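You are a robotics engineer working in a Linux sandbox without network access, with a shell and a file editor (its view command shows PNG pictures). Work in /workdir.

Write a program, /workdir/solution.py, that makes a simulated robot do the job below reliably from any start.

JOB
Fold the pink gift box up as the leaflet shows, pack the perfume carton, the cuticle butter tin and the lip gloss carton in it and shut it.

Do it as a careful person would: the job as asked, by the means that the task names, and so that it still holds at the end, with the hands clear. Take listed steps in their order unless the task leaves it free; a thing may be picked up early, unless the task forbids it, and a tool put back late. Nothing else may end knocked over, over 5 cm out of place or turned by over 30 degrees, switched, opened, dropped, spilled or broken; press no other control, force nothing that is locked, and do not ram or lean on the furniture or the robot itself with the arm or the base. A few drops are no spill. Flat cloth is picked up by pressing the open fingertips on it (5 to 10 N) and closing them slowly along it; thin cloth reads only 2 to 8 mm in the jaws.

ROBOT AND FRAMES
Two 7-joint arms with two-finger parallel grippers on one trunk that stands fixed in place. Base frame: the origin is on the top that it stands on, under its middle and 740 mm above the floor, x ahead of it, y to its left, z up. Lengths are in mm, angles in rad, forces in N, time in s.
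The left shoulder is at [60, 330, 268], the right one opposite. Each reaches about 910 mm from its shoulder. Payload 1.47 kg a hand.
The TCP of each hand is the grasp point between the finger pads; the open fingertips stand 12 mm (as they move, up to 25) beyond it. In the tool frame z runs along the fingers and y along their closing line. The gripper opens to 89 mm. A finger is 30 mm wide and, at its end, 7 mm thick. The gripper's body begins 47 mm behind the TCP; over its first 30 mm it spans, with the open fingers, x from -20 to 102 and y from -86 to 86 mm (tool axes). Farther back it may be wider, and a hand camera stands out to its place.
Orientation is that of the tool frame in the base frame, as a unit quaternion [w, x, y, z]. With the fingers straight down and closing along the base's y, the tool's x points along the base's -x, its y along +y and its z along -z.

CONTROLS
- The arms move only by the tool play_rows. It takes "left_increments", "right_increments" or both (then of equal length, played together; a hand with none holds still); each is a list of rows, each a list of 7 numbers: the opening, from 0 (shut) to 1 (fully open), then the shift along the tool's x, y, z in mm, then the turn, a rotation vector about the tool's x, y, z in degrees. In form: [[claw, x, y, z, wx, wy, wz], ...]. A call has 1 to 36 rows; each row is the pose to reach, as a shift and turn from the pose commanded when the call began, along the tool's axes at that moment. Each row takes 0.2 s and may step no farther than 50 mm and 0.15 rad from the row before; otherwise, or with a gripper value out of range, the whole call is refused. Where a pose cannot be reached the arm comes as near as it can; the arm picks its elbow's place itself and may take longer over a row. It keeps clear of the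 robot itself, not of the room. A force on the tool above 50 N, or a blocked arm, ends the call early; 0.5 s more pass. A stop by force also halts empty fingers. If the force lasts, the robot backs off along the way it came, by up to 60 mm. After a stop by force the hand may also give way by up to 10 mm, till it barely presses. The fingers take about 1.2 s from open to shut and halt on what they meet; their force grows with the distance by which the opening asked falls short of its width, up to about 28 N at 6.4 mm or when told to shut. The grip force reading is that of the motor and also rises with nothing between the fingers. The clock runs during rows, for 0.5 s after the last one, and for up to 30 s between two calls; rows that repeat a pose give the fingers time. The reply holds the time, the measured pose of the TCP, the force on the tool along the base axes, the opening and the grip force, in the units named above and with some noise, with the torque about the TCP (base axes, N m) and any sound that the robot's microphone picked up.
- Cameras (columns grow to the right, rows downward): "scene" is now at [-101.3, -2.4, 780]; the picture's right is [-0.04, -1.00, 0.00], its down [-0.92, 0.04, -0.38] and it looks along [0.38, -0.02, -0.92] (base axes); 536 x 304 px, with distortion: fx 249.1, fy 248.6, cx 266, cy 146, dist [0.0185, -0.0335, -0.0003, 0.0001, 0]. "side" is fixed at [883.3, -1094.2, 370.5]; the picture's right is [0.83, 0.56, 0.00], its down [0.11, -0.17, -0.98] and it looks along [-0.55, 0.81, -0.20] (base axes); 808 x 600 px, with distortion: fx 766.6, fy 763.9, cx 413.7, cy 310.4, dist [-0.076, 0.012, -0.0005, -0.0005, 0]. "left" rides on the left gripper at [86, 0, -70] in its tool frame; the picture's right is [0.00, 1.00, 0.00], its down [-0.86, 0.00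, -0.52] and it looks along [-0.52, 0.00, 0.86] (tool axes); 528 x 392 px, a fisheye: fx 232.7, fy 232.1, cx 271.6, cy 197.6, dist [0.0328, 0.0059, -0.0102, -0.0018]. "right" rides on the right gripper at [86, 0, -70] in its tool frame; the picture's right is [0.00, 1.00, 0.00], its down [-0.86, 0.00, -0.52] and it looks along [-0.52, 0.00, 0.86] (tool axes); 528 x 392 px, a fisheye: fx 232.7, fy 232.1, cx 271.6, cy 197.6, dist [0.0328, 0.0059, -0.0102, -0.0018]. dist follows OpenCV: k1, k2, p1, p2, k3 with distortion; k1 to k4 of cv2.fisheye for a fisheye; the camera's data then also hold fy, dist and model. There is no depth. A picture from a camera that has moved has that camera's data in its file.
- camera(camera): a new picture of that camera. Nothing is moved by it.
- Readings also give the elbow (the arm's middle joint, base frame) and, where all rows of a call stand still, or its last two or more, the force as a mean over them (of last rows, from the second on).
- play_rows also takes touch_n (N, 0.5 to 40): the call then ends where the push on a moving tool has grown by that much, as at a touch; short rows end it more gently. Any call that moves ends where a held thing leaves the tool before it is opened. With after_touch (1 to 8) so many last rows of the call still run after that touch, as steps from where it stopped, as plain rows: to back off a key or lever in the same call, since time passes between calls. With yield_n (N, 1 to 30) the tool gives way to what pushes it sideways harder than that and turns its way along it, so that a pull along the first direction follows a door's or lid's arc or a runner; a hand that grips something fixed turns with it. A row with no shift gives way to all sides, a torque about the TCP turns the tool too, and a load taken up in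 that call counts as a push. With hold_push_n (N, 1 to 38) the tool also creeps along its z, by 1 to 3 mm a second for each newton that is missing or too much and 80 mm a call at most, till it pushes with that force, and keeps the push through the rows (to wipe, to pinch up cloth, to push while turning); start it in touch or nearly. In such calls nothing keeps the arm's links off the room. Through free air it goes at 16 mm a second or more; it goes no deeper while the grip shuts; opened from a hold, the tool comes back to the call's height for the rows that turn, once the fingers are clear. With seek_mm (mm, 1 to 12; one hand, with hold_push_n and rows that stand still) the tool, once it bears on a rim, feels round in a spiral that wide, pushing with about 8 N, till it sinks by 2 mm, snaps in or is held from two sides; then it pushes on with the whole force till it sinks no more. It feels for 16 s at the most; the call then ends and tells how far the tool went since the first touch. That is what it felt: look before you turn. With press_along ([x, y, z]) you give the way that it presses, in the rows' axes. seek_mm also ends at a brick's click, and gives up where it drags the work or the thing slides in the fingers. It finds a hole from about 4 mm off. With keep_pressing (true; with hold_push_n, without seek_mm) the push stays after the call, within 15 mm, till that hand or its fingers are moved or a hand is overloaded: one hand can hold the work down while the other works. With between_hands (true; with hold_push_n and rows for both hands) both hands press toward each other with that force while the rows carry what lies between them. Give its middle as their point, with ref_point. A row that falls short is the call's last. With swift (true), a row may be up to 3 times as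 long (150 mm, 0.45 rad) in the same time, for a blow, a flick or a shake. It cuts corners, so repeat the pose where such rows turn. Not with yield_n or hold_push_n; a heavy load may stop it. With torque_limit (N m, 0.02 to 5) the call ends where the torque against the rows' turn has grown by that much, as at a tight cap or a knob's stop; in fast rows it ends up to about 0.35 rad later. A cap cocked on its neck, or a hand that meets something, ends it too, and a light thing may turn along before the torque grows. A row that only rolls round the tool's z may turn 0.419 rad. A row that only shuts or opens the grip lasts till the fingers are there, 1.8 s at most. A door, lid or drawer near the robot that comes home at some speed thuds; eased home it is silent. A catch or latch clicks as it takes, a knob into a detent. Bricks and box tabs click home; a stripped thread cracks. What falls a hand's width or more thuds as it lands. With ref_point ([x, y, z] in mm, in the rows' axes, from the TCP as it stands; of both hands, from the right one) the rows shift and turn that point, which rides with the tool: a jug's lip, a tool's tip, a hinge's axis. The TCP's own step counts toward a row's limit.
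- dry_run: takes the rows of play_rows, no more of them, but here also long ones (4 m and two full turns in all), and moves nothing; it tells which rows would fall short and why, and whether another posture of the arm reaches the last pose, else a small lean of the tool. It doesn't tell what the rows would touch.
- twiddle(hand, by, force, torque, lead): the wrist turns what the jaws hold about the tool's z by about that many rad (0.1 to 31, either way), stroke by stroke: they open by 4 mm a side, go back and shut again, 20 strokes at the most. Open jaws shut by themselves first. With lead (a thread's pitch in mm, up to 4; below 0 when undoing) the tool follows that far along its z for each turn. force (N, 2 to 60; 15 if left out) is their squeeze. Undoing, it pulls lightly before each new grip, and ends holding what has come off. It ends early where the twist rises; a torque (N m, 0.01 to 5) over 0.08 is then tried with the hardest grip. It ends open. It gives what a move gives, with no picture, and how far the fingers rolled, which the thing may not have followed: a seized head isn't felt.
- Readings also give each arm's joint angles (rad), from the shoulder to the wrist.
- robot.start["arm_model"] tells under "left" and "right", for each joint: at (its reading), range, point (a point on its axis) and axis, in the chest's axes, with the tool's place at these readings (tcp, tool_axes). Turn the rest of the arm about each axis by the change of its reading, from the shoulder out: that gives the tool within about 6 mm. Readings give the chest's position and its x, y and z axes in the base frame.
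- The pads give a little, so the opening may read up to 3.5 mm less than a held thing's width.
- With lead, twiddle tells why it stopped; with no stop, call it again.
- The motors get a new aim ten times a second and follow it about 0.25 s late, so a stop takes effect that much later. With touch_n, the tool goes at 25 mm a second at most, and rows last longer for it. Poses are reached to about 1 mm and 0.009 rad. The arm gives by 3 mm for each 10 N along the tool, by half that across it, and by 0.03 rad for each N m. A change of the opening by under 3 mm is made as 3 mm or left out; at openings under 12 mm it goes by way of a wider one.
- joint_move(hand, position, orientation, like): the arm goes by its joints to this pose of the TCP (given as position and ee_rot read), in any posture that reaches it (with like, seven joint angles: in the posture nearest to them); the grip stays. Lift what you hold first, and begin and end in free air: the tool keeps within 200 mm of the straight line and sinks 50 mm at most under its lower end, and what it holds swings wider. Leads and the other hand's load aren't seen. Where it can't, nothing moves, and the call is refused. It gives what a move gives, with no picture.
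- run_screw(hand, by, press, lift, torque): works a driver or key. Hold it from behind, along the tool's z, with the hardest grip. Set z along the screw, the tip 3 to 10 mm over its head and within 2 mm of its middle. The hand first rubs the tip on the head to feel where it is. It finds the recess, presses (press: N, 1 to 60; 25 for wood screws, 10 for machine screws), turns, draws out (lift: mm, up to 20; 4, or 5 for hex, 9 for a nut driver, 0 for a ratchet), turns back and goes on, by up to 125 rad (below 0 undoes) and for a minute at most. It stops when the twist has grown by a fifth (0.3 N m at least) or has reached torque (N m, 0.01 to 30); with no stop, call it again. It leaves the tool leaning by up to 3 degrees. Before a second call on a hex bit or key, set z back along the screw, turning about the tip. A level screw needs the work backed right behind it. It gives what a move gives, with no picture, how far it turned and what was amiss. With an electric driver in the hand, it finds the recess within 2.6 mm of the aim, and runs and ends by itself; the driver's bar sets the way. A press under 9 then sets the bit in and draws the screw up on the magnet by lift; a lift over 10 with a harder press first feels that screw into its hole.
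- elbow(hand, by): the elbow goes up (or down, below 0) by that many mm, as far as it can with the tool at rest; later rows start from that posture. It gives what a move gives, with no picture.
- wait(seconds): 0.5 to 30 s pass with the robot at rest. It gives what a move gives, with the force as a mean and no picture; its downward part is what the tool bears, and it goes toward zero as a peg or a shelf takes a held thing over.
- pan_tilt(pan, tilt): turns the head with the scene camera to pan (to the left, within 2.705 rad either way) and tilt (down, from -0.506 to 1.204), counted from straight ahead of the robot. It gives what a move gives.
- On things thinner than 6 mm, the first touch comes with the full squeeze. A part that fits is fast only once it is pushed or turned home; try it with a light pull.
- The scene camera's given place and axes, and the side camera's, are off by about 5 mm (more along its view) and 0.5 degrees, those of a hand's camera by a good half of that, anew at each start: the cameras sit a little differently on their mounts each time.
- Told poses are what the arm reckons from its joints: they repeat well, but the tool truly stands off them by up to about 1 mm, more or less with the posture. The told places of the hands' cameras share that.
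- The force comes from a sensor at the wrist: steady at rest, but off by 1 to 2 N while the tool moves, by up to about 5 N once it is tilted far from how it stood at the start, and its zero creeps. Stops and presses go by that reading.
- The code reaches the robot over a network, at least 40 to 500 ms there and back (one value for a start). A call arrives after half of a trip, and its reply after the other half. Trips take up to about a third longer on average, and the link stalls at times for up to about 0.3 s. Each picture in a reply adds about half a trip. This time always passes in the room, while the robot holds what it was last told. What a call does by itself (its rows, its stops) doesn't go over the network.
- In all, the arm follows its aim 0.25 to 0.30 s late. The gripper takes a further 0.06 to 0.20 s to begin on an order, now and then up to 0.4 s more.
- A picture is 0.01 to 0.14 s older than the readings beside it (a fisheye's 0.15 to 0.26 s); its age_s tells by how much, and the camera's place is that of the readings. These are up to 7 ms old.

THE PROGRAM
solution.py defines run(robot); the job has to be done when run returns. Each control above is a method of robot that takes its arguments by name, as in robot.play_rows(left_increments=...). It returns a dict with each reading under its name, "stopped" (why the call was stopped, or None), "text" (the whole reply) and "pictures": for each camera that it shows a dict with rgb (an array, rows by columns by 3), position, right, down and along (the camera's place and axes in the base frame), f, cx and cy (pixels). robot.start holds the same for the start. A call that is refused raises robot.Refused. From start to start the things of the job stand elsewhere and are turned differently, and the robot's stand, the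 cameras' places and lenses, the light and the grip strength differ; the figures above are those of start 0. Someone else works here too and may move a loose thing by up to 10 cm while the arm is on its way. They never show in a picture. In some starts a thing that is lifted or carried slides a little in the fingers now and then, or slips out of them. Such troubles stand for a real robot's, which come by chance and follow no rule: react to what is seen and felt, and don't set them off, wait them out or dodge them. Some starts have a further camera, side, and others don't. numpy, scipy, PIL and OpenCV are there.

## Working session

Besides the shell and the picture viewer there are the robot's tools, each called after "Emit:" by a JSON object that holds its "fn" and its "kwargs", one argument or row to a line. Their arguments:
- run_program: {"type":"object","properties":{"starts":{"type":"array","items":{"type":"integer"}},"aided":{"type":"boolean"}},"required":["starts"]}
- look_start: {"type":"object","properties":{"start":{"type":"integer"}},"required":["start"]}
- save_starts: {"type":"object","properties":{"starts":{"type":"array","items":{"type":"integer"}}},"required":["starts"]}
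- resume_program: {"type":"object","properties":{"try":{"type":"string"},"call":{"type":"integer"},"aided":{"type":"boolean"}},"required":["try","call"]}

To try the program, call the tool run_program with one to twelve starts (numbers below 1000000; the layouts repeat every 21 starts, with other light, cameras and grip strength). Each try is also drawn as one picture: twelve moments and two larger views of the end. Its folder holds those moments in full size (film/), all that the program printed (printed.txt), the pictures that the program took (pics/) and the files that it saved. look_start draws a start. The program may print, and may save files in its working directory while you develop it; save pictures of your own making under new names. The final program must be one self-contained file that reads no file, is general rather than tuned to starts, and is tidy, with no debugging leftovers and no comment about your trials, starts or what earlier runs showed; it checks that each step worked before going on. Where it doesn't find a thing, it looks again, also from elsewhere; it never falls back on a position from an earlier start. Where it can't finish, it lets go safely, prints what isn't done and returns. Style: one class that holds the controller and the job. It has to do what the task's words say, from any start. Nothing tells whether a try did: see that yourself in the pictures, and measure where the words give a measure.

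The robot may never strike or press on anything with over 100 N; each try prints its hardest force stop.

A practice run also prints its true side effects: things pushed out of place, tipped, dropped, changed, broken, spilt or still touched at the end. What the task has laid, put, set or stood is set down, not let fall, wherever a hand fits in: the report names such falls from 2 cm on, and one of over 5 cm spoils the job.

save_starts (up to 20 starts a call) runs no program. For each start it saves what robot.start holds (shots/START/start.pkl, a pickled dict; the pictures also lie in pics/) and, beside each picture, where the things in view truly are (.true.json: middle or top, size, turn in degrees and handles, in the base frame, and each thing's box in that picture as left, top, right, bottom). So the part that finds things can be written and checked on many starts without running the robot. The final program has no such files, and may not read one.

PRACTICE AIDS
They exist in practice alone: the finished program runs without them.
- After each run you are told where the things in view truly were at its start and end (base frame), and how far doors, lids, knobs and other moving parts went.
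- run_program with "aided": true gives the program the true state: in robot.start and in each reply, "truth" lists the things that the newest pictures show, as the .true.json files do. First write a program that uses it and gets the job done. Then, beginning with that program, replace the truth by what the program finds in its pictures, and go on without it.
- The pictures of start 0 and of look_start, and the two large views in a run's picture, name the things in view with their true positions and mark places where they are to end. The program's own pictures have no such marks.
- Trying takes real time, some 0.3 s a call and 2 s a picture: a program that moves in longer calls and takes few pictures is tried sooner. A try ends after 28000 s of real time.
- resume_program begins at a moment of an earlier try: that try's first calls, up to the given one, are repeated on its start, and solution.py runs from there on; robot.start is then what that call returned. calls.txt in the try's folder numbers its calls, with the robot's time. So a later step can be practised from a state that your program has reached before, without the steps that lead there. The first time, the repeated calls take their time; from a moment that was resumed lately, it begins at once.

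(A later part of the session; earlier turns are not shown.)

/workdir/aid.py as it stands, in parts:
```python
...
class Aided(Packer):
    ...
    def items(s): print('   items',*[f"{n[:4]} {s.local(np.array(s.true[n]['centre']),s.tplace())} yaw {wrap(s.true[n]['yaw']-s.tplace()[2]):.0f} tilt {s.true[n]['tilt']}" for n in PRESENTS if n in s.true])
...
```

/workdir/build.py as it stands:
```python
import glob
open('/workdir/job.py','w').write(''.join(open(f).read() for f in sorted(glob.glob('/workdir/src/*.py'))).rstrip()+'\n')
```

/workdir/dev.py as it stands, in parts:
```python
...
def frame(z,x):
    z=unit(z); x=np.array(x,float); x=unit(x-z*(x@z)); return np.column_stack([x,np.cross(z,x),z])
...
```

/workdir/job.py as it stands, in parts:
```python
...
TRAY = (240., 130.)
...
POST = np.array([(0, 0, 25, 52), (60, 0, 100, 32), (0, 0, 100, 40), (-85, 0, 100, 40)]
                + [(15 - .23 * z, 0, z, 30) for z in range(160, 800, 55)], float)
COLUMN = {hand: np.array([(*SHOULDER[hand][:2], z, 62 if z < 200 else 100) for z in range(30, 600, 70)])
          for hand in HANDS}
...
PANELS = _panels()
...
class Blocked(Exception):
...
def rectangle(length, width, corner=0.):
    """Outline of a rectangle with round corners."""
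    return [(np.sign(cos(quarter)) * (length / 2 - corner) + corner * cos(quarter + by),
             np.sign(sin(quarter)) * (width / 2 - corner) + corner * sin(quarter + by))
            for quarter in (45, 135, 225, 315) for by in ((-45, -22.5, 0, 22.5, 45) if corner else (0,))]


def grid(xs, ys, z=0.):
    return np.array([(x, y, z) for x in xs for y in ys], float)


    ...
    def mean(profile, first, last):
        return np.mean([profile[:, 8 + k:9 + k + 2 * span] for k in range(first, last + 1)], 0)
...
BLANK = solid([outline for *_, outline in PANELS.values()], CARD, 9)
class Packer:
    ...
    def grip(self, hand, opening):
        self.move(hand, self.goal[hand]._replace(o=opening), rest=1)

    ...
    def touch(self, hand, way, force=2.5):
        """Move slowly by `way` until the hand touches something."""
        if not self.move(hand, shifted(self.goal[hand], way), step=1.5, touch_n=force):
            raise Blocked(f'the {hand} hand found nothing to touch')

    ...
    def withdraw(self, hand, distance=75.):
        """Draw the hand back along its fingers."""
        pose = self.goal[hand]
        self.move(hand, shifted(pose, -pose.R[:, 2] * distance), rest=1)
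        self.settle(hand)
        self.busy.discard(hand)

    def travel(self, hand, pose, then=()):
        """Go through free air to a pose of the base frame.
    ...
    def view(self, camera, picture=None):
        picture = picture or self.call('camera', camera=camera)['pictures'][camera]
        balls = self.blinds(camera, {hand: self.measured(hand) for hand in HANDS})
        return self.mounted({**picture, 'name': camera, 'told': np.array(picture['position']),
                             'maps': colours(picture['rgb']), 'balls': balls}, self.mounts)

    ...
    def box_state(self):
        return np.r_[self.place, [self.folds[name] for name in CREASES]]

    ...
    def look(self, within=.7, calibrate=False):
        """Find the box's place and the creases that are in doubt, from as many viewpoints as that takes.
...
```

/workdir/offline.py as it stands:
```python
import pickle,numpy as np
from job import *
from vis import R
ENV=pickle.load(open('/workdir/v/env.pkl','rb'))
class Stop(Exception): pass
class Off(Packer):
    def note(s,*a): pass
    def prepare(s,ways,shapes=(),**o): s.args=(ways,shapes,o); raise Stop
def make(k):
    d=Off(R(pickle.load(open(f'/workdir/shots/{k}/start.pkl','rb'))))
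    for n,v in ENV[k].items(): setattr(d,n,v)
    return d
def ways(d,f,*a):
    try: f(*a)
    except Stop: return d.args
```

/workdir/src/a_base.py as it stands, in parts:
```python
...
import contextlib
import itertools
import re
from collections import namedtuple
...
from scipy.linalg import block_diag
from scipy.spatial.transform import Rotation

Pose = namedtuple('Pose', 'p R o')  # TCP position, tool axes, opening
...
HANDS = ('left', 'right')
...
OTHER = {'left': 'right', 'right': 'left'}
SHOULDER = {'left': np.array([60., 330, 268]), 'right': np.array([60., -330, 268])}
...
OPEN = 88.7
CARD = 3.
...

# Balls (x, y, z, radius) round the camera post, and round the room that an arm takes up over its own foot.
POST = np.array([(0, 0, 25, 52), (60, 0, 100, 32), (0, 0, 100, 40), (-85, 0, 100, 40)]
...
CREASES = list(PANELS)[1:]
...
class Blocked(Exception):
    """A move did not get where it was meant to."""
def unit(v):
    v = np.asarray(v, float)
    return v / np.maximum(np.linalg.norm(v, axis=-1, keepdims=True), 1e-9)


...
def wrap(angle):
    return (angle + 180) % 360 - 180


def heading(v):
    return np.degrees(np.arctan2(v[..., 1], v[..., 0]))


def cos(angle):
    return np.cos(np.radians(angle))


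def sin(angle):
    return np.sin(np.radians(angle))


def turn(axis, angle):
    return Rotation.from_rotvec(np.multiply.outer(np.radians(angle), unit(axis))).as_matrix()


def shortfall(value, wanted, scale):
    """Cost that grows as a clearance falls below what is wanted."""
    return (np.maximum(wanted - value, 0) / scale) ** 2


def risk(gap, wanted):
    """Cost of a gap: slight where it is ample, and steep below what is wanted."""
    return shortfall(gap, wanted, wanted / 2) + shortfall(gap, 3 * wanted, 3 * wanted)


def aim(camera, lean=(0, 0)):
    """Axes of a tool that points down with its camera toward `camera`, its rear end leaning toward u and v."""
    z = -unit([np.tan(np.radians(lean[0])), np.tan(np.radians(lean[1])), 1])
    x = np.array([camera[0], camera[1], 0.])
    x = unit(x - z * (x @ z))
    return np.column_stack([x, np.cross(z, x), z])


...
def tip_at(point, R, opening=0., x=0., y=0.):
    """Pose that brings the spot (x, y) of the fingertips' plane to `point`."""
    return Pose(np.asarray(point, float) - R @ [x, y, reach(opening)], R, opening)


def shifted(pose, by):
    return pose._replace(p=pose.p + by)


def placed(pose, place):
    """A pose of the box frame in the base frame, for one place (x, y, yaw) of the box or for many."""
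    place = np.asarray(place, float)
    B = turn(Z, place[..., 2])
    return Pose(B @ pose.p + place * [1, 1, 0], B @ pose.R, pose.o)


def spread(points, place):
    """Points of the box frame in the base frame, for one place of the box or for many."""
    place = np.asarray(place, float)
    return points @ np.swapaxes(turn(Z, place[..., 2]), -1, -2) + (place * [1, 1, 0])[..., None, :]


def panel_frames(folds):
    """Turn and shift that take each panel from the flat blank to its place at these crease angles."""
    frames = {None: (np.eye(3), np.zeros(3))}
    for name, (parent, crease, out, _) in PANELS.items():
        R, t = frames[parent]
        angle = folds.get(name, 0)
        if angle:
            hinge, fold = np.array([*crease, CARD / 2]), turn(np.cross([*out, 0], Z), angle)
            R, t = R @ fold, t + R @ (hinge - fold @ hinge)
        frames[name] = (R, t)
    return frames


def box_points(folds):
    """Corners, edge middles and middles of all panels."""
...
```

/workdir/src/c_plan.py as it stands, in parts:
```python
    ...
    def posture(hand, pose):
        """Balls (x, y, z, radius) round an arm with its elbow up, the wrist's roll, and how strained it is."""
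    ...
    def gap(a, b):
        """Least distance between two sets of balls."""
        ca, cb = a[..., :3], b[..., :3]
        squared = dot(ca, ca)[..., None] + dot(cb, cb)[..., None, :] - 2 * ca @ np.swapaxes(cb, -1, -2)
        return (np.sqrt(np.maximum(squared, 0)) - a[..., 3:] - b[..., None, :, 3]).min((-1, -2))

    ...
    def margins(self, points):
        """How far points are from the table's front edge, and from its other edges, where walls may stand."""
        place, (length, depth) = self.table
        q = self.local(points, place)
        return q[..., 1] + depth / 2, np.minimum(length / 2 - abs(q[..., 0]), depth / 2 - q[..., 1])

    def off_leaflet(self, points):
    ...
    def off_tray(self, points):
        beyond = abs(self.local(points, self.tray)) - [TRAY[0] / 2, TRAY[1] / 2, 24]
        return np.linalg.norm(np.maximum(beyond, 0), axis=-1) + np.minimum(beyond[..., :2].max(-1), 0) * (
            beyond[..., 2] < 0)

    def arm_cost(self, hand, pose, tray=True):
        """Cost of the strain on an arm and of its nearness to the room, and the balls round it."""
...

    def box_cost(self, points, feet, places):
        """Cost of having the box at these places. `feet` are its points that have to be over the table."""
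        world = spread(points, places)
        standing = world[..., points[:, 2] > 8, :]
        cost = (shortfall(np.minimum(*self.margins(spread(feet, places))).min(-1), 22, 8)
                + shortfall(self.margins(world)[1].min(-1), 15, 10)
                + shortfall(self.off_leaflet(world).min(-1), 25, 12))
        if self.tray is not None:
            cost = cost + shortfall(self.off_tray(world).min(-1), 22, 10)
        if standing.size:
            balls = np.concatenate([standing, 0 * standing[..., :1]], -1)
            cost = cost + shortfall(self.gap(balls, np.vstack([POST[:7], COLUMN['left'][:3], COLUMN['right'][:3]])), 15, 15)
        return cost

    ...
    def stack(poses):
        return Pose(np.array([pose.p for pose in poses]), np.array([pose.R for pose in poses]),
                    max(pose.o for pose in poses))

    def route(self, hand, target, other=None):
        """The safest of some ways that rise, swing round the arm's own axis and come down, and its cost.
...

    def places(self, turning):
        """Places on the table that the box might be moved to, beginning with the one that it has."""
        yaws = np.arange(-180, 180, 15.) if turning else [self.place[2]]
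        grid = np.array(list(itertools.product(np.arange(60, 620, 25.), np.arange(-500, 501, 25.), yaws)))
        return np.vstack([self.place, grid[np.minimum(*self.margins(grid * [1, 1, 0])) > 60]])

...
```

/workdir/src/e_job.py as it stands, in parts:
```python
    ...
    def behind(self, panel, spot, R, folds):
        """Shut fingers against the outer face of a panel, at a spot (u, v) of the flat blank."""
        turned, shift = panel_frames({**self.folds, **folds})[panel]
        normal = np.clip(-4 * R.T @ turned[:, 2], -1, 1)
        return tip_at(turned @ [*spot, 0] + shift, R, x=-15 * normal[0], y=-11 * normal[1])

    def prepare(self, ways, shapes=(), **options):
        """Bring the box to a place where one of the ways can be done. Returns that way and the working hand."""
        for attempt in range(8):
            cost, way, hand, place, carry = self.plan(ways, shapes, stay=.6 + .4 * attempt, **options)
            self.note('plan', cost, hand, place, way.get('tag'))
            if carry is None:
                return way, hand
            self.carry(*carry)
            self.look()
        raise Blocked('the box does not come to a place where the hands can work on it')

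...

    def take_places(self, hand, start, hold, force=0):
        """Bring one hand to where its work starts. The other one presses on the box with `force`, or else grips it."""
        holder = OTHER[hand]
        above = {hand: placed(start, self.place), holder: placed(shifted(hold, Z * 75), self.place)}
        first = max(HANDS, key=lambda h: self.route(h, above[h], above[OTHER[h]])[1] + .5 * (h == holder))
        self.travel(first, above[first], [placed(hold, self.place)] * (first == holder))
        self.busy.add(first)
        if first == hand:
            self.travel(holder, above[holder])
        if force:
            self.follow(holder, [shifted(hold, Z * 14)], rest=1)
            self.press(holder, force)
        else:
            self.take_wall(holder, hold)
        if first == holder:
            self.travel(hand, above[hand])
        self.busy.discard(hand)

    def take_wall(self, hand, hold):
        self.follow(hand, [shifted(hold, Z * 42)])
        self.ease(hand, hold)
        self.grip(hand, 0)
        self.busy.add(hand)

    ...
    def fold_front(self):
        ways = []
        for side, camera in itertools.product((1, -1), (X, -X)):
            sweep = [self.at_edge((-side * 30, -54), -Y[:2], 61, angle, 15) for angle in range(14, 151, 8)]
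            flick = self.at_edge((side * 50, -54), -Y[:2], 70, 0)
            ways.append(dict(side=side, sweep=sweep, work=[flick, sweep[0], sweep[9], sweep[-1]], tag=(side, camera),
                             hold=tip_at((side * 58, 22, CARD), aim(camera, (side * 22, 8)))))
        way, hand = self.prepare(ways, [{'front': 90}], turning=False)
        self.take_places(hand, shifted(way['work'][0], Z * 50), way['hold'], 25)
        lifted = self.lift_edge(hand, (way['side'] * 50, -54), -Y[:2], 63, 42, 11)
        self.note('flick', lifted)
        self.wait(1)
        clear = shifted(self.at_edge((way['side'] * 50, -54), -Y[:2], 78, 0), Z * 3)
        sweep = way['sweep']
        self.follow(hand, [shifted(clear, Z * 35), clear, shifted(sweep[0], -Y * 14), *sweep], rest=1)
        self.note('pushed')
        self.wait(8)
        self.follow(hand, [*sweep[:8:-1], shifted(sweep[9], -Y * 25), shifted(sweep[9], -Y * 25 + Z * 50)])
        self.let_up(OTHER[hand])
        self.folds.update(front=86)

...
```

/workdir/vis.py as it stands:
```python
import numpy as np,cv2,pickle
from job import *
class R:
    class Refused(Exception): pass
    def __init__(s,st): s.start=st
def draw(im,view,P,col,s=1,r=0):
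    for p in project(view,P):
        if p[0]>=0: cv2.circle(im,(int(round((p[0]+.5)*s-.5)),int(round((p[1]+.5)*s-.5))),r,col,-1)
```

```bash
cd /workdir; python - <<'E'
s=open('src/c_plan.py').read()
i=s.index("    def places(self")
s=s[:i]+'''    def lattice(self):
        """Places all over the table in even steps from the one that the box has, and a function to find the nearest."""
        step, size = np.array([20., 20, 15]), np.array([33, 51, 24])
        first = self.place - step * np.round((self.place - [0, -500, 0]) / step)

        def nearest(places):
            index = np.round((places - first) / step).astype(int)
            return np.ravel_multi_index(np.moveaxis(index, -1, 0), size, mode=('clip', 'clip', 'wrap'))
        return first + np.indices(size).reshape(3, -1).T * step, nearest

    def rate(self, ways, places, base):
        """The best few choices of a way, a working hand and a place, with their costs on top of `base`."""
        found, limit = [], 6
        for way, hand in itertools.product(ways, HANDS):
            cost, work = base + way.get('extra', {}).get(hand, 0), way['work']
            jobs = [(OTHER[hand], way['hold'])] if way.get('hold') else []
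            jobs += [(hand, work[k]) for k in sorted(set(np.linspace(0, len(work) - 1, 6).round().astype(int)))]
            low = [pose.p + pose.R[:, 2] * 20 for _, pose in jobs if pose.p[2] < 45]
            if low:
                cost += shortfall(np.minimum(*self.margins(spread(np.array(low), places))).min(-1), 15, 8)
            alive, worst, holder = np.arange(len(places)), np.zeros(len(places)), None
            for mover, pose in jobs:
                live = (cost + worst)[alive] <= max(limit, (cost + worst)[alive].min())
                alive, holder = alive[live], None if holder is None else holder[live]
                extra, balls = self.arm_cost(mover, placed(pose, places[alive]))
                if mover != hand:
                    holder = balls
                    cost[alive] += extra
                    continue
                if holder is not None:
                    extra += risk(np.minimum(self.gap(balls[:, 13:], holder), self.gap(balls, holder[:, 13:])) - 20, 20)
                worst[alive] = np.maximum(worst[alive], extra)
            total = (cost + worst)[alive]
            found += [(total[k], way, hand, places[alive[k]]) for k in np.argsort(total)[:60]]
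            limit = min(limit, total.min() + 2)
        return sorted(found, key=lambda option: option[0])

    def plan(self, ways, shapes=(), stay=.6):
        """Choose a way of doing a step, its hands and a place for the box.

        A way has the poses of the hand that works and of the one that holds (or None), in the box frame. `shapes`
        are crease angles that the box goes through, and `stay` is the cost of moving it at all. Returns the cost,
        the way, the working hand, the place, and the move that takes the box toward it (or None).
        """
        now = box_points(self.folds)
        points = np.vstack([now] + [box_points({**self.folds, **shape}) for shape in shapes])
        best = (*self.rate(ways, self.place[None], self.box_cost(points, self.place[None]))[0], None)
        if best[0] < stay + .2:
            return best
        places, near = self.lattice()[0], np.arange(-24, 25, 8)
        places = np.vstack([places[(np.minimum(*self.margins(places * [1, 1, 0])) > 60) & (places[:, 0] > 50)],
                            self.place + grid(near, near)])
        base = (stay + self.box_cost(points, places) + np.linalg.norm(places[:, :2] - self.place[:2], axis=1) / 600
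                + abs(wrap(places[:, 2] - self.place[2])) / 200)
        keep = base <= max(min(best[0], 6), base.min())
        mover = self.slide_plan(now) if self.folds['front'] < 60 else functools.partial(self.carry_plan, now)
        moves = {}
        for cost, way, hand, place in self.rate(ways, places[keep], base[keep])[:200]:
            if cost < best[0]:
                if tuple(place) not in moves:
                    moves[tuple(place)] = mover(place)
                extra, move = moves[tuple(place)]
                best = min(best, (cost + extra, way, hand, place, move), key=lambda option: option[0])
        return best

    def carry_plan(self, points, place):
        """Cost of taking the box to `place` by its front wall, and that move."""
        holds = [tip_at((u, -54, 34), aim(camera), 34.) for u in (-45, 45) for camera in (X, -X)]
        parts = np.linspace(0, 1, 11)[:, None]
        bows = [(0, 0)] + [(size * cos(a), size * sin(a)) for size in (50, 110) for a in range(0, 360, 60)]
        change = np.r_[place[:2] - self.place[:2], wrap(place[2] - self.place[2])]
        paths = np.array([self.place + change * parts + np.array([*bow, 0]) * np.sin(np.pi * parts) for bow in bows])
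        cost = self.box_cost(points, paths.reshape(-1, 3)).reshape(len(paths), -1)
        cost = np.maximum(cost - np.maximum(cost[:, :1], cost[:, -1:]), 0).max(1) + np.linalg.norm(bows, axis=1) / 500
        best = (np.inf, None)
        for k in np.argsort(cost)[:3]:
            for hand, hold in itertools.product(HANDS, holds):
                total = cost[k] + self.stroke_cost(hand, placed(hold, paths[k]))
                if total < best[0]:
                    best = (total, functools.partial(self.carry, hand, hold, paths[k]))
        return best

    def stroke_cost(self, hand, poses):
        wound = abs(np.diff(self.posture(hand, poses)[1])).max() > 150
        return self.arm_cost(hand, poses)[0].max() + 50 * wound

    def slide_plan(self, points):
        """Function that gives the cost of dragging and twisting the flat blank to a place, and the first stroke."""
        places, nearest = self.lattice()
        danger, spots = self.box_cost(points, places), np.vstack([DRAG_SPOTS, TWIST_SPOTS])
        floor, effort = places[::24] * [1, 1, 0], []
        for hand in HANDS:
            outward = turn(Z, heading(floor - SHOULDER[hand]) + np.array([[-50], [0], [50]])) @ aim(X)
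            cost = self.arm_cost(hand, Pose(floor + 0 * outward[..., 0] + Z * 15, outward, OPEN))[0].mean(0)
            effort.append((cost + shortfall(np.minimum(*self.margins(floor)), 75, 15))[nearest(spread(spots, places)) // 24])
        effort, (free,) = np.stack(effort, 1), np.nonzero(danger < max(3, danger[nearest(self.place)] + 1))
        strokes = [(range(len(DRAG_SPOTS)), size * np.array([cos(a), sin(a), 0]), 0)
                   for size in (20, 60, 100) for a in np.arange(0, 360, 45 if size < 30 else 22.5)]
        strokes += [([k], np.zeros(3), twist) for k in range(len(DRAG_SPOTS), len(spots)) for twist in (-45, -30, -15, 15, 30, 45)]
        links = []
        for held, shift, twist in strokes:
            stops = [nearest(slid(places[free], spots[held[0]], shift * part, twist * part)) for part in (1 / 3, 2 / 3, 1)]
            hold = np.maximum(effort[free][..., held], effort[stops[-1]][..., held]).min((1, 2))
            links.append((stops[-1], .08 + danger[stops].max(0) + hold / 2))
        total, first = np.full(len(places), np.inf), np.zeros(len(places), int)
        total[nearest(self.place)] = 0
        for depth in range(9):
            before, begun = total[free], first[free]
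            for k, (ends, cost) in enumerate(links):
                better = before + cost < total[ends]
                total[ends[better]], first[ends[better]] = (before + cost)[better], begun[better] if depth else k

        def mover(place):
            held, shift, twist = strokes[first[nearest(place)]]
            change = place - self.place
            if abs(wrap(change[2])) < 1 and np.linalg.norm(change[:2]) < (35 if twist else 115):
                held, shift, twist = strokes[0][0], change * [1, 1, 0], 0
            return total[nearest(place)], functools.partial(self.drag, spots[held], shift, twist)
        return mover

'''
s=s.replace('''    def box_cost(self, points, feet, places):
        """Cost of having the box at these places. `feet` are its points that have to be over the table."""
        world = spread(points, places)
''','''    def box_cost(self, points, places):
        """Cost of having the box, with these points, at these places."""
        world, feet = spread(points, places), grid((-75, 75), (-40, 40))
''')
open('src/c_plan.py','w').write(s)

s=open('src/a_base.py').read()
s=s.replace("import itertools\n","import functools\nimport itertools\n")
s=s.replace("# Balls (x, y, z, radius) round the camera post","""# Spots where open fingertips press on the flat blank to drag it, and to twist it (on an ear and a wing, whose small
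# panels turn easily), and the share of the fingertips' way and turn that the blank follows.
DRAG_SPOTS = np.array([(0, 0, 0), (0, 85, 0), (0, 160, 0)], float)
TWIST_SPOTS = np.array([(112, 130, 0), (-112, 130, 0)], float)
DRAG_SHARE, TWIST_SHARE = .65, .55

# Balls (x, y, z, radius) round the camera post""")
s=s.replace('''def panel_frames(folds):''','''def slid(places, spot, shift, twist):
    """Places of the box after it has been shifted, and twisted about one of its spots."""
    twisted = places + Z * twist
    return twisted + shift + (spread(spot[None], places) - spread(spot[None], twisted))[..., 0, :]


def panel_frames(folds):''')
open('src/a_base.py','w').write(s)

s=open('src/e_job.py').read()
i=s.index("    def prepare(self"); j=s.index("    def take_places")
s=s[:i]+'''    def prepare(self, ways, shapes=()):
        """Bring the box to a place where one of the ways can be done. Returns that way and the working hand."""
        flat = self.folds['front'] < 60
        for attempt in range(24 if flat else 6):
            cost, way, hand, place, move = self.plan(ways, shapes, stay=.6 + attempt * (.1 if flat else .4))
            self.note('plan', cost, hand, place, way.get('tag'))
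            if move is None:
                return way, hand
            move()
            self.look()
        raise Blocked('the box does not come to a place where the hands can work on it')

    def carry(self, hand, hold, path):
        """Slide the box by its front wall along a path of places."""
        self.travel(hand, placed(shifted(hold, Z * 50), path[0]), [placed(hold, place) for place in path])
        self.confirm(hand)
        self.take_wall(hand, hold)
        self.move(hand, *(placed(hold._replace(o=0), place) for place in path[1:]), step=20, rest=1)
        self.place = path[-1]
        self.grip(hand, hold.o)
        self.withdraw(hand, 50)

    def drag(self, spots, shift, twist):
        """Press the open fingertips on one of the spots of the flat blank, and shift or twist it. It lags behind."""
        parts, options = np.linspace(0, 1, 5), []
        for hand, spot, roll in itertools.product(HANDS, spots, range(0, 360, 180 if twist else 45)):
            ways, turns = ((parts - (1 - share) / 2) / share for share in (DRAG_SHARE, TWIST_SHARE))
            places = spread(spot[None], self.place) + np.outer(ways, shift) + np.outer(self.place[2] + roll + turns * twist, Z)
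            poses = placed(tip_at(Z * CARD, aim(X), OPEN), places)
            cost = self.stroke_cost(hand, poses) + shortfall(np.minimum(*self.margins(poses.p)).min(), 60, 15)
            cost += np.linalg.norm(poses.p[0] - self.goal[hand].p) / 2000 + (1 - poses.R[0, :, 0] @ self.goal[hand].R[:, 0]) / 10
            options.append((cost, hand, spot, [Pose(p, R, OPEN) for p, R in zip(poses.p, poses.R)]))
        cost, hand, spot, poses = min(options, key=lambda option: option[0])
        self.note('plan', 'drag', cost, hand, spot, shift, twist)
        self.travel(hand, shifted(poses[0], Z * 60), poses)
        self.move(hand, shifted(poses[0], Z * 10), rest=1)
        self.touch(hand, -Z * 18)
        self.move(hand, self.goal[hand], rest=3, hold_push_n=10)
        self.place = slid(self.place, spot, shift, twist)
        self.move(hand, *(shifted(pose, self.goal[hand].p - poses[0].p) for pose in poses[1:]), step=7, hold_push_n=10)
        self.withdraw(hand, 150)

    def confirm(self, hand):
        """Check from where a hand is that nobody has moved the box since the last look."""
        state = self.box_state()
        fit = self.fit([self.view(hand)], BLANK, box_frames, 'pink', state, np.r_[3, 3, 1.5, np.full(len(CREASES), 1.5)])
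        self.note('confirm', hand, fit)
        if fit.count > 20 and (fit.share < .3 or np.linalg.norm((fit.state - state)[:3] * [1, 1, 2]) > 7):
            raise Blocked('the box is not where it was')

'''+s[j:]
s=s.replace("self.prepare(ways, [{'front': 90}], turning=False)","self.prepare(ways, [{'front': 90}])")
s=s.replace("""        if first == hand:
            self.travel(holder, above[holder])
""","""        if first == hand:
            self.travel(holder, above[holder])
        self.confirm(holder)
""")
open('src/e_job.py','w').write(s)
E
python build.py; cat > t.py <<'E'
from offline import *
import time
np.set_printoptions(precision=0,suppress=True,linewidth=200)
for k in map(int,sys.argv[1:]) if (sys:=__import__('sys')) else 0:
    d=make(k); w,sh,o=ways(d,d.fold_front); print(k,d.place,end=' '); t0=time.time()
    for a in range(14):
        c,way,hand,place,move=d.plan(w,sh,stay=.6+.1*a)
        if move is None: print('=> %.1f'%c,d.place,hand,'%.0fs'%(time.time()-t0)); break
        spots,shift,tw=move.args; d.place=slid(d.place,spots[0],shift,tw); print(f'[{c:.1f}]',tw or shift[:2],end=' ',flush=True)
E
time python t.py 0 1 2 3 4 5 6 7 8 9
```

```text
0 [ 195. -210.   90.] Traceback (most recent call last):
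  File "/workdir/t.py", line 7, in <module>
    c,way,hand,place,move=d.plan(w,sh,stay=.6+.1*a)
                          ~~~~~~^^^^^^^^^^^^^^^^^^^
  File "/workdir/job.py", line 755, in plan
    mover = self.slide_plan(now) if self.folds['front'] < 60 else functools.partial(self.carry_plan, now)
            ~~~~~~~~~~~~~~~^^^^^
  File "/workdir/job.py", line 792, in slide_plan
    outward = turn(Z, heading(floor - SHOULDER[hand]) + np.array([[-50], [0], [50]])) @ aim(X)
              ~~~~^^^^^^^^^^^^^^^^^^^^^^^^^^^^^^^^^^^^^^^^^^^^^^^^^^^^^^^^^^^^^^^^^^^
  File "/workdir/job.py", line 122, in turn
    return Rotation.from_rotvec(np.multiply.outer(np.radians(angle), unit(axis))).as_matrix()
           ~~~~~~~~~~~~~~~~~~~~^^^^^^^^^^^^^^^^^^^^^^^^^^^^^^^^^^^^^^^^^^^^^^^^^^
  File "scipy/spatial/transform/_rotation.pyx", line 1280, in scipy.spatial.transform._rotation.Rotation.from_rotvec
ValueError: Expected `rot_vec` to have shape (3,) or (N, 3), got (3, 1683, 3)

real	0m2.953s
user	0m2.224s
sys	0m0.820s
```

```bash
cd /workdir; python - <<'E'
s=open('src/a_base.py').read()
s=s.replace('''    return Rotation.from_rotvec(np.multiply.outer(np.radians(angle), unit(axis))).as_matrix()
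''','''    """Matrix that turns about an axis, for one angle or for many."""
    skew, angle = np.cross(np.eye(3), unit(axis)), np.asarray(angle)[..., None, None]
    return np.eye(3) + sin(angle) * skew + (1 - cos(angle)) * skew @ skew
''')
open('src/a_base.py','w').write(s)
E
python build.py; python -c "
from job import *
print(np.allclose(turn([1,2,3],33),Rotation.from_rotvec(np.radians(33)*unit([1,2,3])).as_matrix()))"; time python t.py 0 1 2 3 4 5 6 7 8 9
```

```text
True
0 [ 195. -210.   90.] [3.7] [ 42. -42.] [3.0] 15 [2.6] [-23.  55.] [2.8] [-23. -55.] [2.6] 45 => 0.4 [223. -84. 150.] left 20s
1 [ 188. -153.  104.] [12.1] 45 [1.4] [ -8. -24.] => 0.5 [190. -46. 149.] left 8s
2 [ 100. -158.  -94.] [3.4] [-38.  92.] [3.4] [38. 92.] [3.3] [-38.  92.] [3.5] [ 0. 60.] [3.5] 45 [3.8] [71. 71.] [3.5] 30 [3.3] [-20.   0.] [3.1] 15 [3.2] -45 [3.5] 30 [3.4] 15 [3.5] -45 [3.8] 30 3 [  98. -140.  -87.] [4.9] [-55.  23.] [4.9] [ 38. -92.] [5.1] -30 [5.0] -30 [4.7] 45 [6.2] -15 [5.3] -30 [5.0] 45 [6.5] -15 [5.6] -30 [5.3] 45 [6.8] -15 [5.9] -30 [5.6] 45 4 [ 102. -144.  -83.] [5.0] [-55.  23.] [5.4] [ 38. -92.] [5.7] -15 [5.9] -15 [5.6] -45 [5.0] -30 [4.6] [-42. -42.] [3.1] -45 [3.5] [-16. -24.] => 1.1 [ 178.   15. -233.] left 46s
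5 [ 210. -188.  116.] [2.0] [60.  0.] [1.9] [-14.  14.] [2.0] 30 [1.3] [-24.  16.] => 0.3 [231. -69. 146.] left 18s
6 [ 144. -140.   71.] [12.2] [40.  0.] [8.8] [0. 8.] => 8.1 [ 184. -132.   71.] right 11s
7 [  42. -169.  -84.] [3.4] [  0. 100.] [3.1] [  0. 100.] [3.0] -15 [2.6] [42. 42.] [2.7] [100.   0.] [2.6] [100.   0.] => 1.1 [315. 107. -99.] right 34s
8 [162.  44.  72.] [3.4] [55. 23.] [2.7] [  -0. -100.] [2.6] -15 [2.5] [ 42. -42.] [2.3] -30 [2.3] [55. 23.] [1.9] [  0. 100.] => 0.3 [185.  28.  27.] right 30s
9 [ 184. -114.   56.] [1.8] [ 42. -42.] [1.9] 15 [1.6] [-40.  40.] => 0.6 [228. -99.  71.] right 13s
real	5m38.868s
user	4m28.055s
sys	1m9.461s
```

```bash
cd /workdir; python - <<'E'
s=open('src/c_plan.py').read()
i=s.index("    def lattice(self")
s=s[:i]+'''    def rate(self, ways, shapes, places, limit=np.inf):
        """Cost of a step with the box at each of these places, up to a limit, and the way and hand that work best.

        A way has the poses of the hand that works and of the one that holds (or None), in the box frame. `shapes`
        are crease angles that the box goes through.
        """
        base = self.box_cost(np.vstack([box_points({**self.folds, **shape}) for shape in ({}, *shapes)]), places)
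        options = list(itertools.product(ways, HANDS))
        costs, choices = np.full(len(places), float(limit)), np.zeros(len(places), int)
        for number, (way, hand) in enumerate(options):
            cost, work = base + way.get('extra', {}).get(hand, 0), way['work']
            jobs = [(OTHER[hand], way['hold'])] if way.get('hold') else []
            jobs += [(hand, work[k]) for k in sorted(set(np.linspace(0, len(work) - 1, 6).round().astype(int)))]
            low = [pose.p + pose.R[:, 2] * 20 for _, pose in jobs if pose.p[2] < 45]
            if low:
                cost += shortfall(np.minimum(*self.margins(spread(np.array(low), places))).min(-1), 15, 8)
            alive, worst, holder = np.arange(len(places)), np.zeros(len(places)), None
            for mover, pose in jobs:
                live = (cost + worst)[alive] < costs[alive]
                alive, holder = alive[live], None if holder is None else holder[live]
                extra, balls = self.arm_cost(mover, placed(pose, places[alive]))
                if mover != hand:
                    holder = balls
                    cost[alive] += extra
                    continue
                if holder is not None:
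                    extra += risk(np.minimum(self.gap(balls[:, 13:], holder), self.gap(balls, holder[:, 13:])) - 20, 20)
                worst[alive] = np.maximum(worst[alive], extra)
            alive = alive[(cost + worst)[alive] < costs[alive]]
            costs[alive], choices[alive] = (cost + worst)[alive], number
        return costs, [options[number] for number in choices]

    def stroke_cost(self, hand, poses):
        wound = abs(np.diff(self.posture(hand, poses)[1])).max() > 150
        return self.arm_cost(hand, poses)[0].max() + 50 * wound

    def carry_plan(self, ways, shapes, limit):
        """The move that takes the box by its front wall to where a step costs least, if that is under the limit."""
        near, points, best = np.arange(-24, 25, 8), box_points(self.folds), None
        places = np.vstack([PLACES[(np.minimum(*self.margins(PLACES * [1, 1, 0])) > 60) & (PLACES[:, 0] > 50)],
                            *(self.place + grid(near, near, yaw) for yaw in (-8, 0, 8))])
        changes = np.c_[places[:, :2] - self.place[:2], wrap(places[:, 2] - self.place[2])]
        costs = (self.rate(ways, shapes, places, min(limit, 8))[0] + np.linalg.norm(changes[:, :2], axis=1) / 600
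                 + abs(changes[:, 2]) / 200)
        limit = min(limit, 8)
        holds = [tip_at((u, -54, 34), aim(camera), 34.) for u in (-45, 45) for camera in (X, -X)]
        parts = np.linspace(0, 1, 11)[:, None]
        bows = np.array([(0, 0, 0)] + [(size * cos(a), size * sin(a), 0) for size in (50, 110) for a in range(0, 360, 60)])
        for cost, change in ((costs[k], changes[k]) for k in np.argsort(costs)[:150] if costs[k] < limit):
            paths = self.place + change * parts + bows[:, None] * np.sin(np.pi * parts)
            danger = self.box_cost(points, paths)
            danger = np.maximum(danger - np.maximum(danger[:, :1], danger[:, -1:]), 0).max(1) + np.linalg.norm(bows, axis=1) / 500
            for k, hand, hold in itertools.product(np.argsort(danger)[:3], HANDS, holds):
                if cost + danger[k] < limit:
                    total = cost + danger[k] + self.stroke_cost(hand, placed(hold, paths[k]))
                    if total < limit:
                        limit, best = total, functools.partial(self.carry, hand, hold, paths[k])
        return best

    def slide_plan(self, ways, shapes):
        """Work out what a step costs from anywhere if the flat blank is first dragged and twisted stroke by stroke.

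        Returns a function that gives the next stroke, if the cost from there on is under a limit.
        """
        def read(table, places):
            table = table.reshape(*LATTICE, -1)
            at = (places - PLACES[0]) / STEPS
            return map_coordinates(np.dstack([table, table[..., :1]]), [at[..., 0], at[..., 1], at[..., 2] % table.shape[2]],
                                   order=1, cval=CEILING)

        def efforts(places, spots, shift, twist, danger):
            stops = np.array([slid(places, spots[0], shift * part, twist * part) for part in (0, 1 / 3, 2 / 3, 1)])
            hold = [read(table, spread(spots, stops[[0, -1]])).max(0).min(-1) for table in holds]
            return stops[-1], .15 + danger(stops[1:]).max(0) * .6 + np.minimum(*hold) / 2
        points, floor, holds, visited = box_points(self.folds), PLACES[PLACES[:, 2] == 0], [], []
        for hand in HANDS:
            outward = turn(Z, heading(floor - SHOULDER[hand]) + np.array([[-50], [0], [50]])) @ aim(X)
            cost = self.arm_cost(hand, Pose(floor + 0 * outward[..., 0] + Z * 15, outward, OPEN))[0].mean(0)
            holds.append(np.minimum(cost + shortfall(np.minimum(*self.margins(floor)), 65, 15), CEILING))
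        dangers = np.minimum(self.box_cost(points, PLACES), CEILING)
        ahead, free = self.rate(ways, shapes, PLACES, 5)[0], dangers < CEILING
        ahead[ahead == 5] = CEILING
        strokes = [(DRAG_SPOTS, size * np.array([cos(a), sin(a), 0]), 0)
                   for size in (20, 55, 100) for a in np.arange(0, 360, 45 if size < 30 else 22.5)]
        strokes += [(spot[None], np.zeros(3), twist) for spot in TWIST_SPOTS for twist in (-45, -30, -15, 15, 30, 45)]
        links = [efforts(PLACES[free], *stroke, functools.partial(read, dangers)) for stroke in strokes]
        for ends, cost in links * 7:
            ahead[free] = np.minimum(ahead[free], cost + read(ahead, ends))
        strokes += [(DRAG_SPOTS, shift, 0) for shift in grid(*[np.arange(-35, 36, 10)] * 2)]
        strokes += [(spot[None], np.zeros(3), twist) for spot in TWIST_SPOTS for twist in (-37, -22, -8, 8, 22, 37)]

        def next_stroke(limit):
            visited.append(self.place)
            ends, costs = map(np.array, zip(*(efforts(self.place, *stroke, functools.partial(self.box_cost, points))
                                              for stroke in strokes)))
            costs += np.minimum(read(ahead, ends), self.rate(ways, shapes, ends, CEILING)[0])
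            for place in visited:
                costs += .4 * np.exp(-np.sum((ends - place)[:, :2] ** 2, 1) / 500 - wrap(ends[:, 2] - place[2]) ** 2 / 60)
            self.note('plan', 'slide', float(costs.min()), self.place)
            return functools.partial(self.drag, *strokes[costs.argmin()]) if costs.min() < limit else None
        return next_stroke

'''
open('src/c_plan.py','w').write(s)
s=open('src/a_base.py').read()
s=s.replace("from scipy.spatial","from scipy.ndimage import map_coordinates\nfrom scipy.spatial")
s=s.replace("# Balls (x, y, z, radius) round the camera post","""# Places (x, y, yaw) of the box that the planner tries, and the cost from which it takes them all to be equally bad.
STEPS, LATTICE, CEILING = np.array([20., 20, 15]), (36, 51), 12.
PLACES = np.indices((*LATTICE, 24)).reshape(3, -1).T * STEPS + [-60, -500, 0]

# Balls (x, y, z, radius) round the camera post""")
open('src/a_base.py','w').write(s)
s=open('src/e_job.py').read()
i=s.index("        flat = self.folds['front'] < 60"); j=s.index("    def carry(")
s=s[:i]+'''        flat, planner = self.folds['front'] < 60, None
        for attempt in range(30 if flat else 6):
            (cost,), (choice,) = self.rate(ways, shapes, self.place[None])
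            self.note('plan', cost, choice[1], self.place, choice[0].get('tag'))
            limit = cost - .6 - attempt * (.05 if flat else .4)
            if limit < .2:
                return choice
            planner = planner or (self.slide_plan(ways, shapes) if flat else functools.partial(self.carry_plan, ways, shapes))
            move = planner(limit)
            if move is None:
                break
            move()
            self.look()
        if move or cost > CEILING:
            raise Blocked('the box does not come to a place where the hands can work on it')
        return choice

'''+s[j:]
open('src/e_job.py','w').write(s)
E
python build.py; cat > t.py <<'E'
from offline import *
import time,sys
np.set_printoptions(precision=0,suppress=True,linewidth=200)
rng=np.random.default_rng(0)
for k in map(int,sys.argv[1:]):
    d=make(k); w,sh,o=ways(d,d.fold_front); print(k,d.place,end=' '); t0=time.time(); last=[0]
    def drag(spots,shift,tw): d.place=slid(d.place,spots[0],shift*rng.normal(1,.1),tw*rng.normal(1,.1))+rng.normal(0,[3,3,1]); print(tw or shift[:2],end=' ',flush=True)
    def note(*a):
        if a[1]=='slide': print(f'<{a[2]:.1f}>',end='')
        else: last[0]=a[1]
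    d.drag=drag; d.look=lambda:0; d.note=note
    try: Packer.prepare(d,w,sh)
    except Blocked: print('BLOCKED',end=' ')
    print('=> %.1f'%last[0],d.place,'%.0fs'%(time.time()-t0))
E
export OMP_NUM_THREADS=1 OPENBLAS_NUM_THREADS=1; (python t.py 0 1 2 3 4 > v/o1 2>&1 & python t.py 5 6 7 8 9 > v/o2 2>&1; wait); cat v/o1 v/o2
```

```text
0 [ 195. -210.   90.] <3.2>[ 15. -35.] <2.3>15 <1.8>[-25.   5.] <1.2>45 => 0.3 [223. -76. 148.] 9s
1 [ 188. -153.  104.] <8.4>45 <1.0>[  -0. -100.] => 0.6 [ 186. -106.  156.] 7s
2 [ 100. -158.  -94.] <3.2>-37 <3.2>-45 <3.2>-22 <3.2>[-55.   0.] <2.8>-15 <2.5>[-25. -35.] <1.5>-15 <1.7>[-35.  25.] <1.6>[25. 25.] <1.7>[  -0. -100.] <2.1>[-25.  35.] <1.5>-22 => 0.9 [ 227.   71. -244.] 11s
3 [  98. -140.  -87.] <5.1>[-51.  21.] <5.1>[  0. 100.] <4.9>[  0. 100.] <4.6>[38. 92.] <4.5>[35. 25.] <4.3>30 <4.2>22 <4.1>[-21.  51.] <3.6>30 <3.5>-8 <3.5>[-35.  35.] <1.5>37 <0.6>8 => 0.3 [176. -11.  34.] 11s
4 [ 102. -144.  -83.] <6.5>-45 <6.2>[ 35. -15.] <6.1>[-39. -39.] <6.0>-45 <5.8>[-51. -21.] <4.8>-15 <4.4>-37 <2.7>[  -0. -100.] <2.1>=> 1.8 [ 180.   -4. -224.] 9s
5 [ 210. -188.  116.] <1.6>30 => 0.3 [ 212. -100.  145.] 9s
6 [ 144. -140.   71.] <11.3>[35.  5.] <9.1>=> 9.2 [ 183. -137.   70.] 6s
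7 [  42. -169.  -84.] <3.2>[  0. 100.] <2.9>[  0. 100.] <2.6>37 <2.3>[-38.  92.] <1.9>15 <1.8>[21. 51.] <1.3>22 <1.2>[-5. 35.] <1.0>15 => 0.7 [221.  41.  14.] 11s
8 [162.  44.  72.] <3.4>[ 51. -21.] <2.2>-22 <1.9>=> 2.0 [168.  -4.  52.] 9s
9 [ 184. -114.   56.] <0.8>[35. 15.] => 0.8 [222. -97.  54.] 8s
```

```bash
cd /workdir
cat > why.py <<'E'
from offline import *
def arm_terms(d,hand,pose):
    balls,roll,strain=d.posture(hand,pose); c,r=balls[:-4,:3],balls[:-4,3]
    return dict(p=pose.p.round(),strain=round(float(strain),1),roll=int(roll),wall=int((d.margins(c)[1]-r).min()),leaf=int((d.off_leaflet(c)-r).min()),post=int(d.gap(balls[:-4],POST)),own=int(d.gap(balls[:16],balls[-7:])),col=int(d.gap(balls[:20],COLUMN[OTHER[hand]])),tray=int((d.off_tray(c)-r).min()),cost=round(float(d.arm_cost(hand,pose)[0]),1)),balls
def fmt(t): return ' '.join(f'{k}={v}' for k,v in t.items())
def explain(d,ways,shapes,place):
    place=np.array(place,float); (c,),((way,hand),)=d.rate(ways,shapes,place[None]); pts=np.vstack([box_points({**d.folds,**s}) for s in ({},*shapes)]); w=spread(pts,place)
    print('cost %.1f'%c,hand,way.get('tag'),'box %.1f'%d.box_cost(pts,place[None])[0],'feet',np.minimum(*d.margins(spread(grid((-75,75),(-40,40)),place))).min().round(),'wall',d.margins(w)[1].min().round(),'leaf',d.off_leaflet(w).min().round(),'tray',d.off_tray(w).min().round())
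    hb=None
    if way.get('hold'): t,hb=arm_terms(d,OTHER[hand],placed(way['hold'],place)); print(' hold',fmt(t))
    W=way['work']
    for k in sorted(set(np.linspace(0,len(W)-1,6).round().astype(int))):
        P=placed(W[k],place); t,b=arm_terms(d,hand,P); print(' ',k,fmt(t),'gap',hb is not None and (int(min(d.gap(b[13:],hb),d.gap(b,hb[13:]))),int(d.gap(b[:13],hb[:13]))),'edge',int(np.minimum(*d.margins(P.p))))
def show_route(d,hand,target,other=None):
    way,c=d.route(hand,target,other); print('cost',c)
    ob=other and d.posture(OTHER[hand],other)[0]
    for P in way: t,b=arm_terms(d,hand,P); print(fmt(t),other and int(d.gap(b,ob)))
def plot(d,places=(),s=.35):
    im=np.full((int(1400*s),int(1500*s),3),255,np.uint8); px=lambda P:np.c_[(750-P[:,1])*s,(850-P[:,0])*s].round().astype(np.int32)
    poly=lambda o,pl,c:cv2.polylines(im,[px(spread(np.c_[o,np.zeros(len(o))],pl))],True,c,1)
    poly(rectangle(*d.table[1]),d.table[0],(0,120,200)); poly(np.array(rectangle(420,152))+[0,76],d.leaflet,(255,0,0)); poly(rectangle(*TRAY),d.tray,(0,0,0))
    for c in ((0,0),(60,330),(60,-330)): cv2.circle(im,tuple(map(int,px(np.array([c]))[0])),int(55*s),(90,90,90),1)
    for pl,c in zip([d.place,*places],[(200,0,255),(0,160,0),(255,120,0),(0,0,0)]):
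        for n,(*_,o) in PANELS.items(): poly(o,pl,c)
    return im
E
cat > t.py <<'E'
from why import *
np.set_printoptions(precision=0,suppress=True,linewidth=200)
ims=[]
for k in (6,10,4,12):
    d=make(k); w,sh,o=ways(d,d.fold_front); c,_=d.rate(w,sh,PLACES,5); 
    print(k,[(int(y),round(c[PLACES[:,2]==y].min(),1).item()) for y in range(0,360,15) if c[PLACES[:,2]==y].min()<3])
    ims.append(plot(d,[PLACES[c.argmin()]]))
    if k==6: explain(d,w,sh,(183,-137,70)); explain(d,w,sh,(205,-120,70))
cv2.imwrite('v/a.png',np.hstack(ims[:3]))
E
python t.py
```

```text
6 [(30, 2.0), (45, 0.1), (135, 1.9), (150, 0.6), (165, 1.7)]
cost 9.2 right (1, array([1., 0., 0.])) box 0.1 feet 71.0 wall 328.0 leaf 22.0 tray 19.0
 hold p=[182. -65.  26.] strain=0.8 roll=111 wall=159 leaf=-5 post=40 own=218 col=182 tray=87 cost=1.0
  0 p=[ 331. -138.   27.] strain=0.0 roll=-55 wall=382 leaf=369 post=205 own=221 col=353 tray=60 cost=0.0 gap (80, 63) edge 33
  1 p=[ 294. -209.   27.] strain=0.0 roll=-47 wall=356 leaf=393 post=218 own=152 col=397 tray=129 cost=0.0 gap (125, 103) edge 9
  2 p=[ 243. -191.   72.] strain=1.9 roll=-57 wall=260 leaf=365 post=180 own=117 col=384 tray=164 cost=1.9 gap (104, 74) edge 58
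  3 p=[ 201. -175.   50.] strain=7.7 roll=-67 wall=258 leaf=319 post=139 own=96 col=375 tray=166 cost=7.7 gap (76, 41) edge 98
cost 12.5 right (1, array([1., 0., 0.])) box 8.7 feet 67.0 wall 301.0 leaf 26.0 tray -8.0
 hold p=[204. -48.  26.] strain=0.6 roll=104 wall=163 leaf=-7 post=59 own=212 col=204 tray=75 cost=0.7
  0 p=[ 353. -121.   27.] strain=0.0 roll=-55 wall=355 leaf=372 post=212 own=248 col=346 tray=41 cost=0.0 gap (81, 63) edge 30
  1 p=[ 316. -192.   27.] strain=0.0 roll=-48 wall=374 leaf=396 post=220 own=180 col=389 tray=104 cost=0.0 gap (126, 103) edge 6
  2 p=[ 265. -174.   72.] strain=0.0 roll=-57 wall=299 leaf=368 post=183 own=145 col=371 tray=141 cost=0.0 gap (104, 74) edge 54
  3 p=[ 223. -158.   50.] strain=1.8 roll=-66 wall=301 leaf=322 post=138 own=124 col=364 tray=142 cost=1.8 gap (76, 41) edge 95
10 [(135, 2.3), (150, 0.6), (165, 1.9)]
4 [(15, 1.2), (30, 0.5), (45, 0.3), (60, 1.1), (120, 2.9), (135, 0.8)]
12 [(0, 2.5), (15, 0.5), (30, 1.2), (45, 0.6), (60, 0.5), (75, 0.5), (90, 0.5), (105, 0.4), (120, 0.5), (135, 0.7), (150, 1.7), (225, 2.1), (270, 0.9), (285, 0.7), (300, 1.0)]
```

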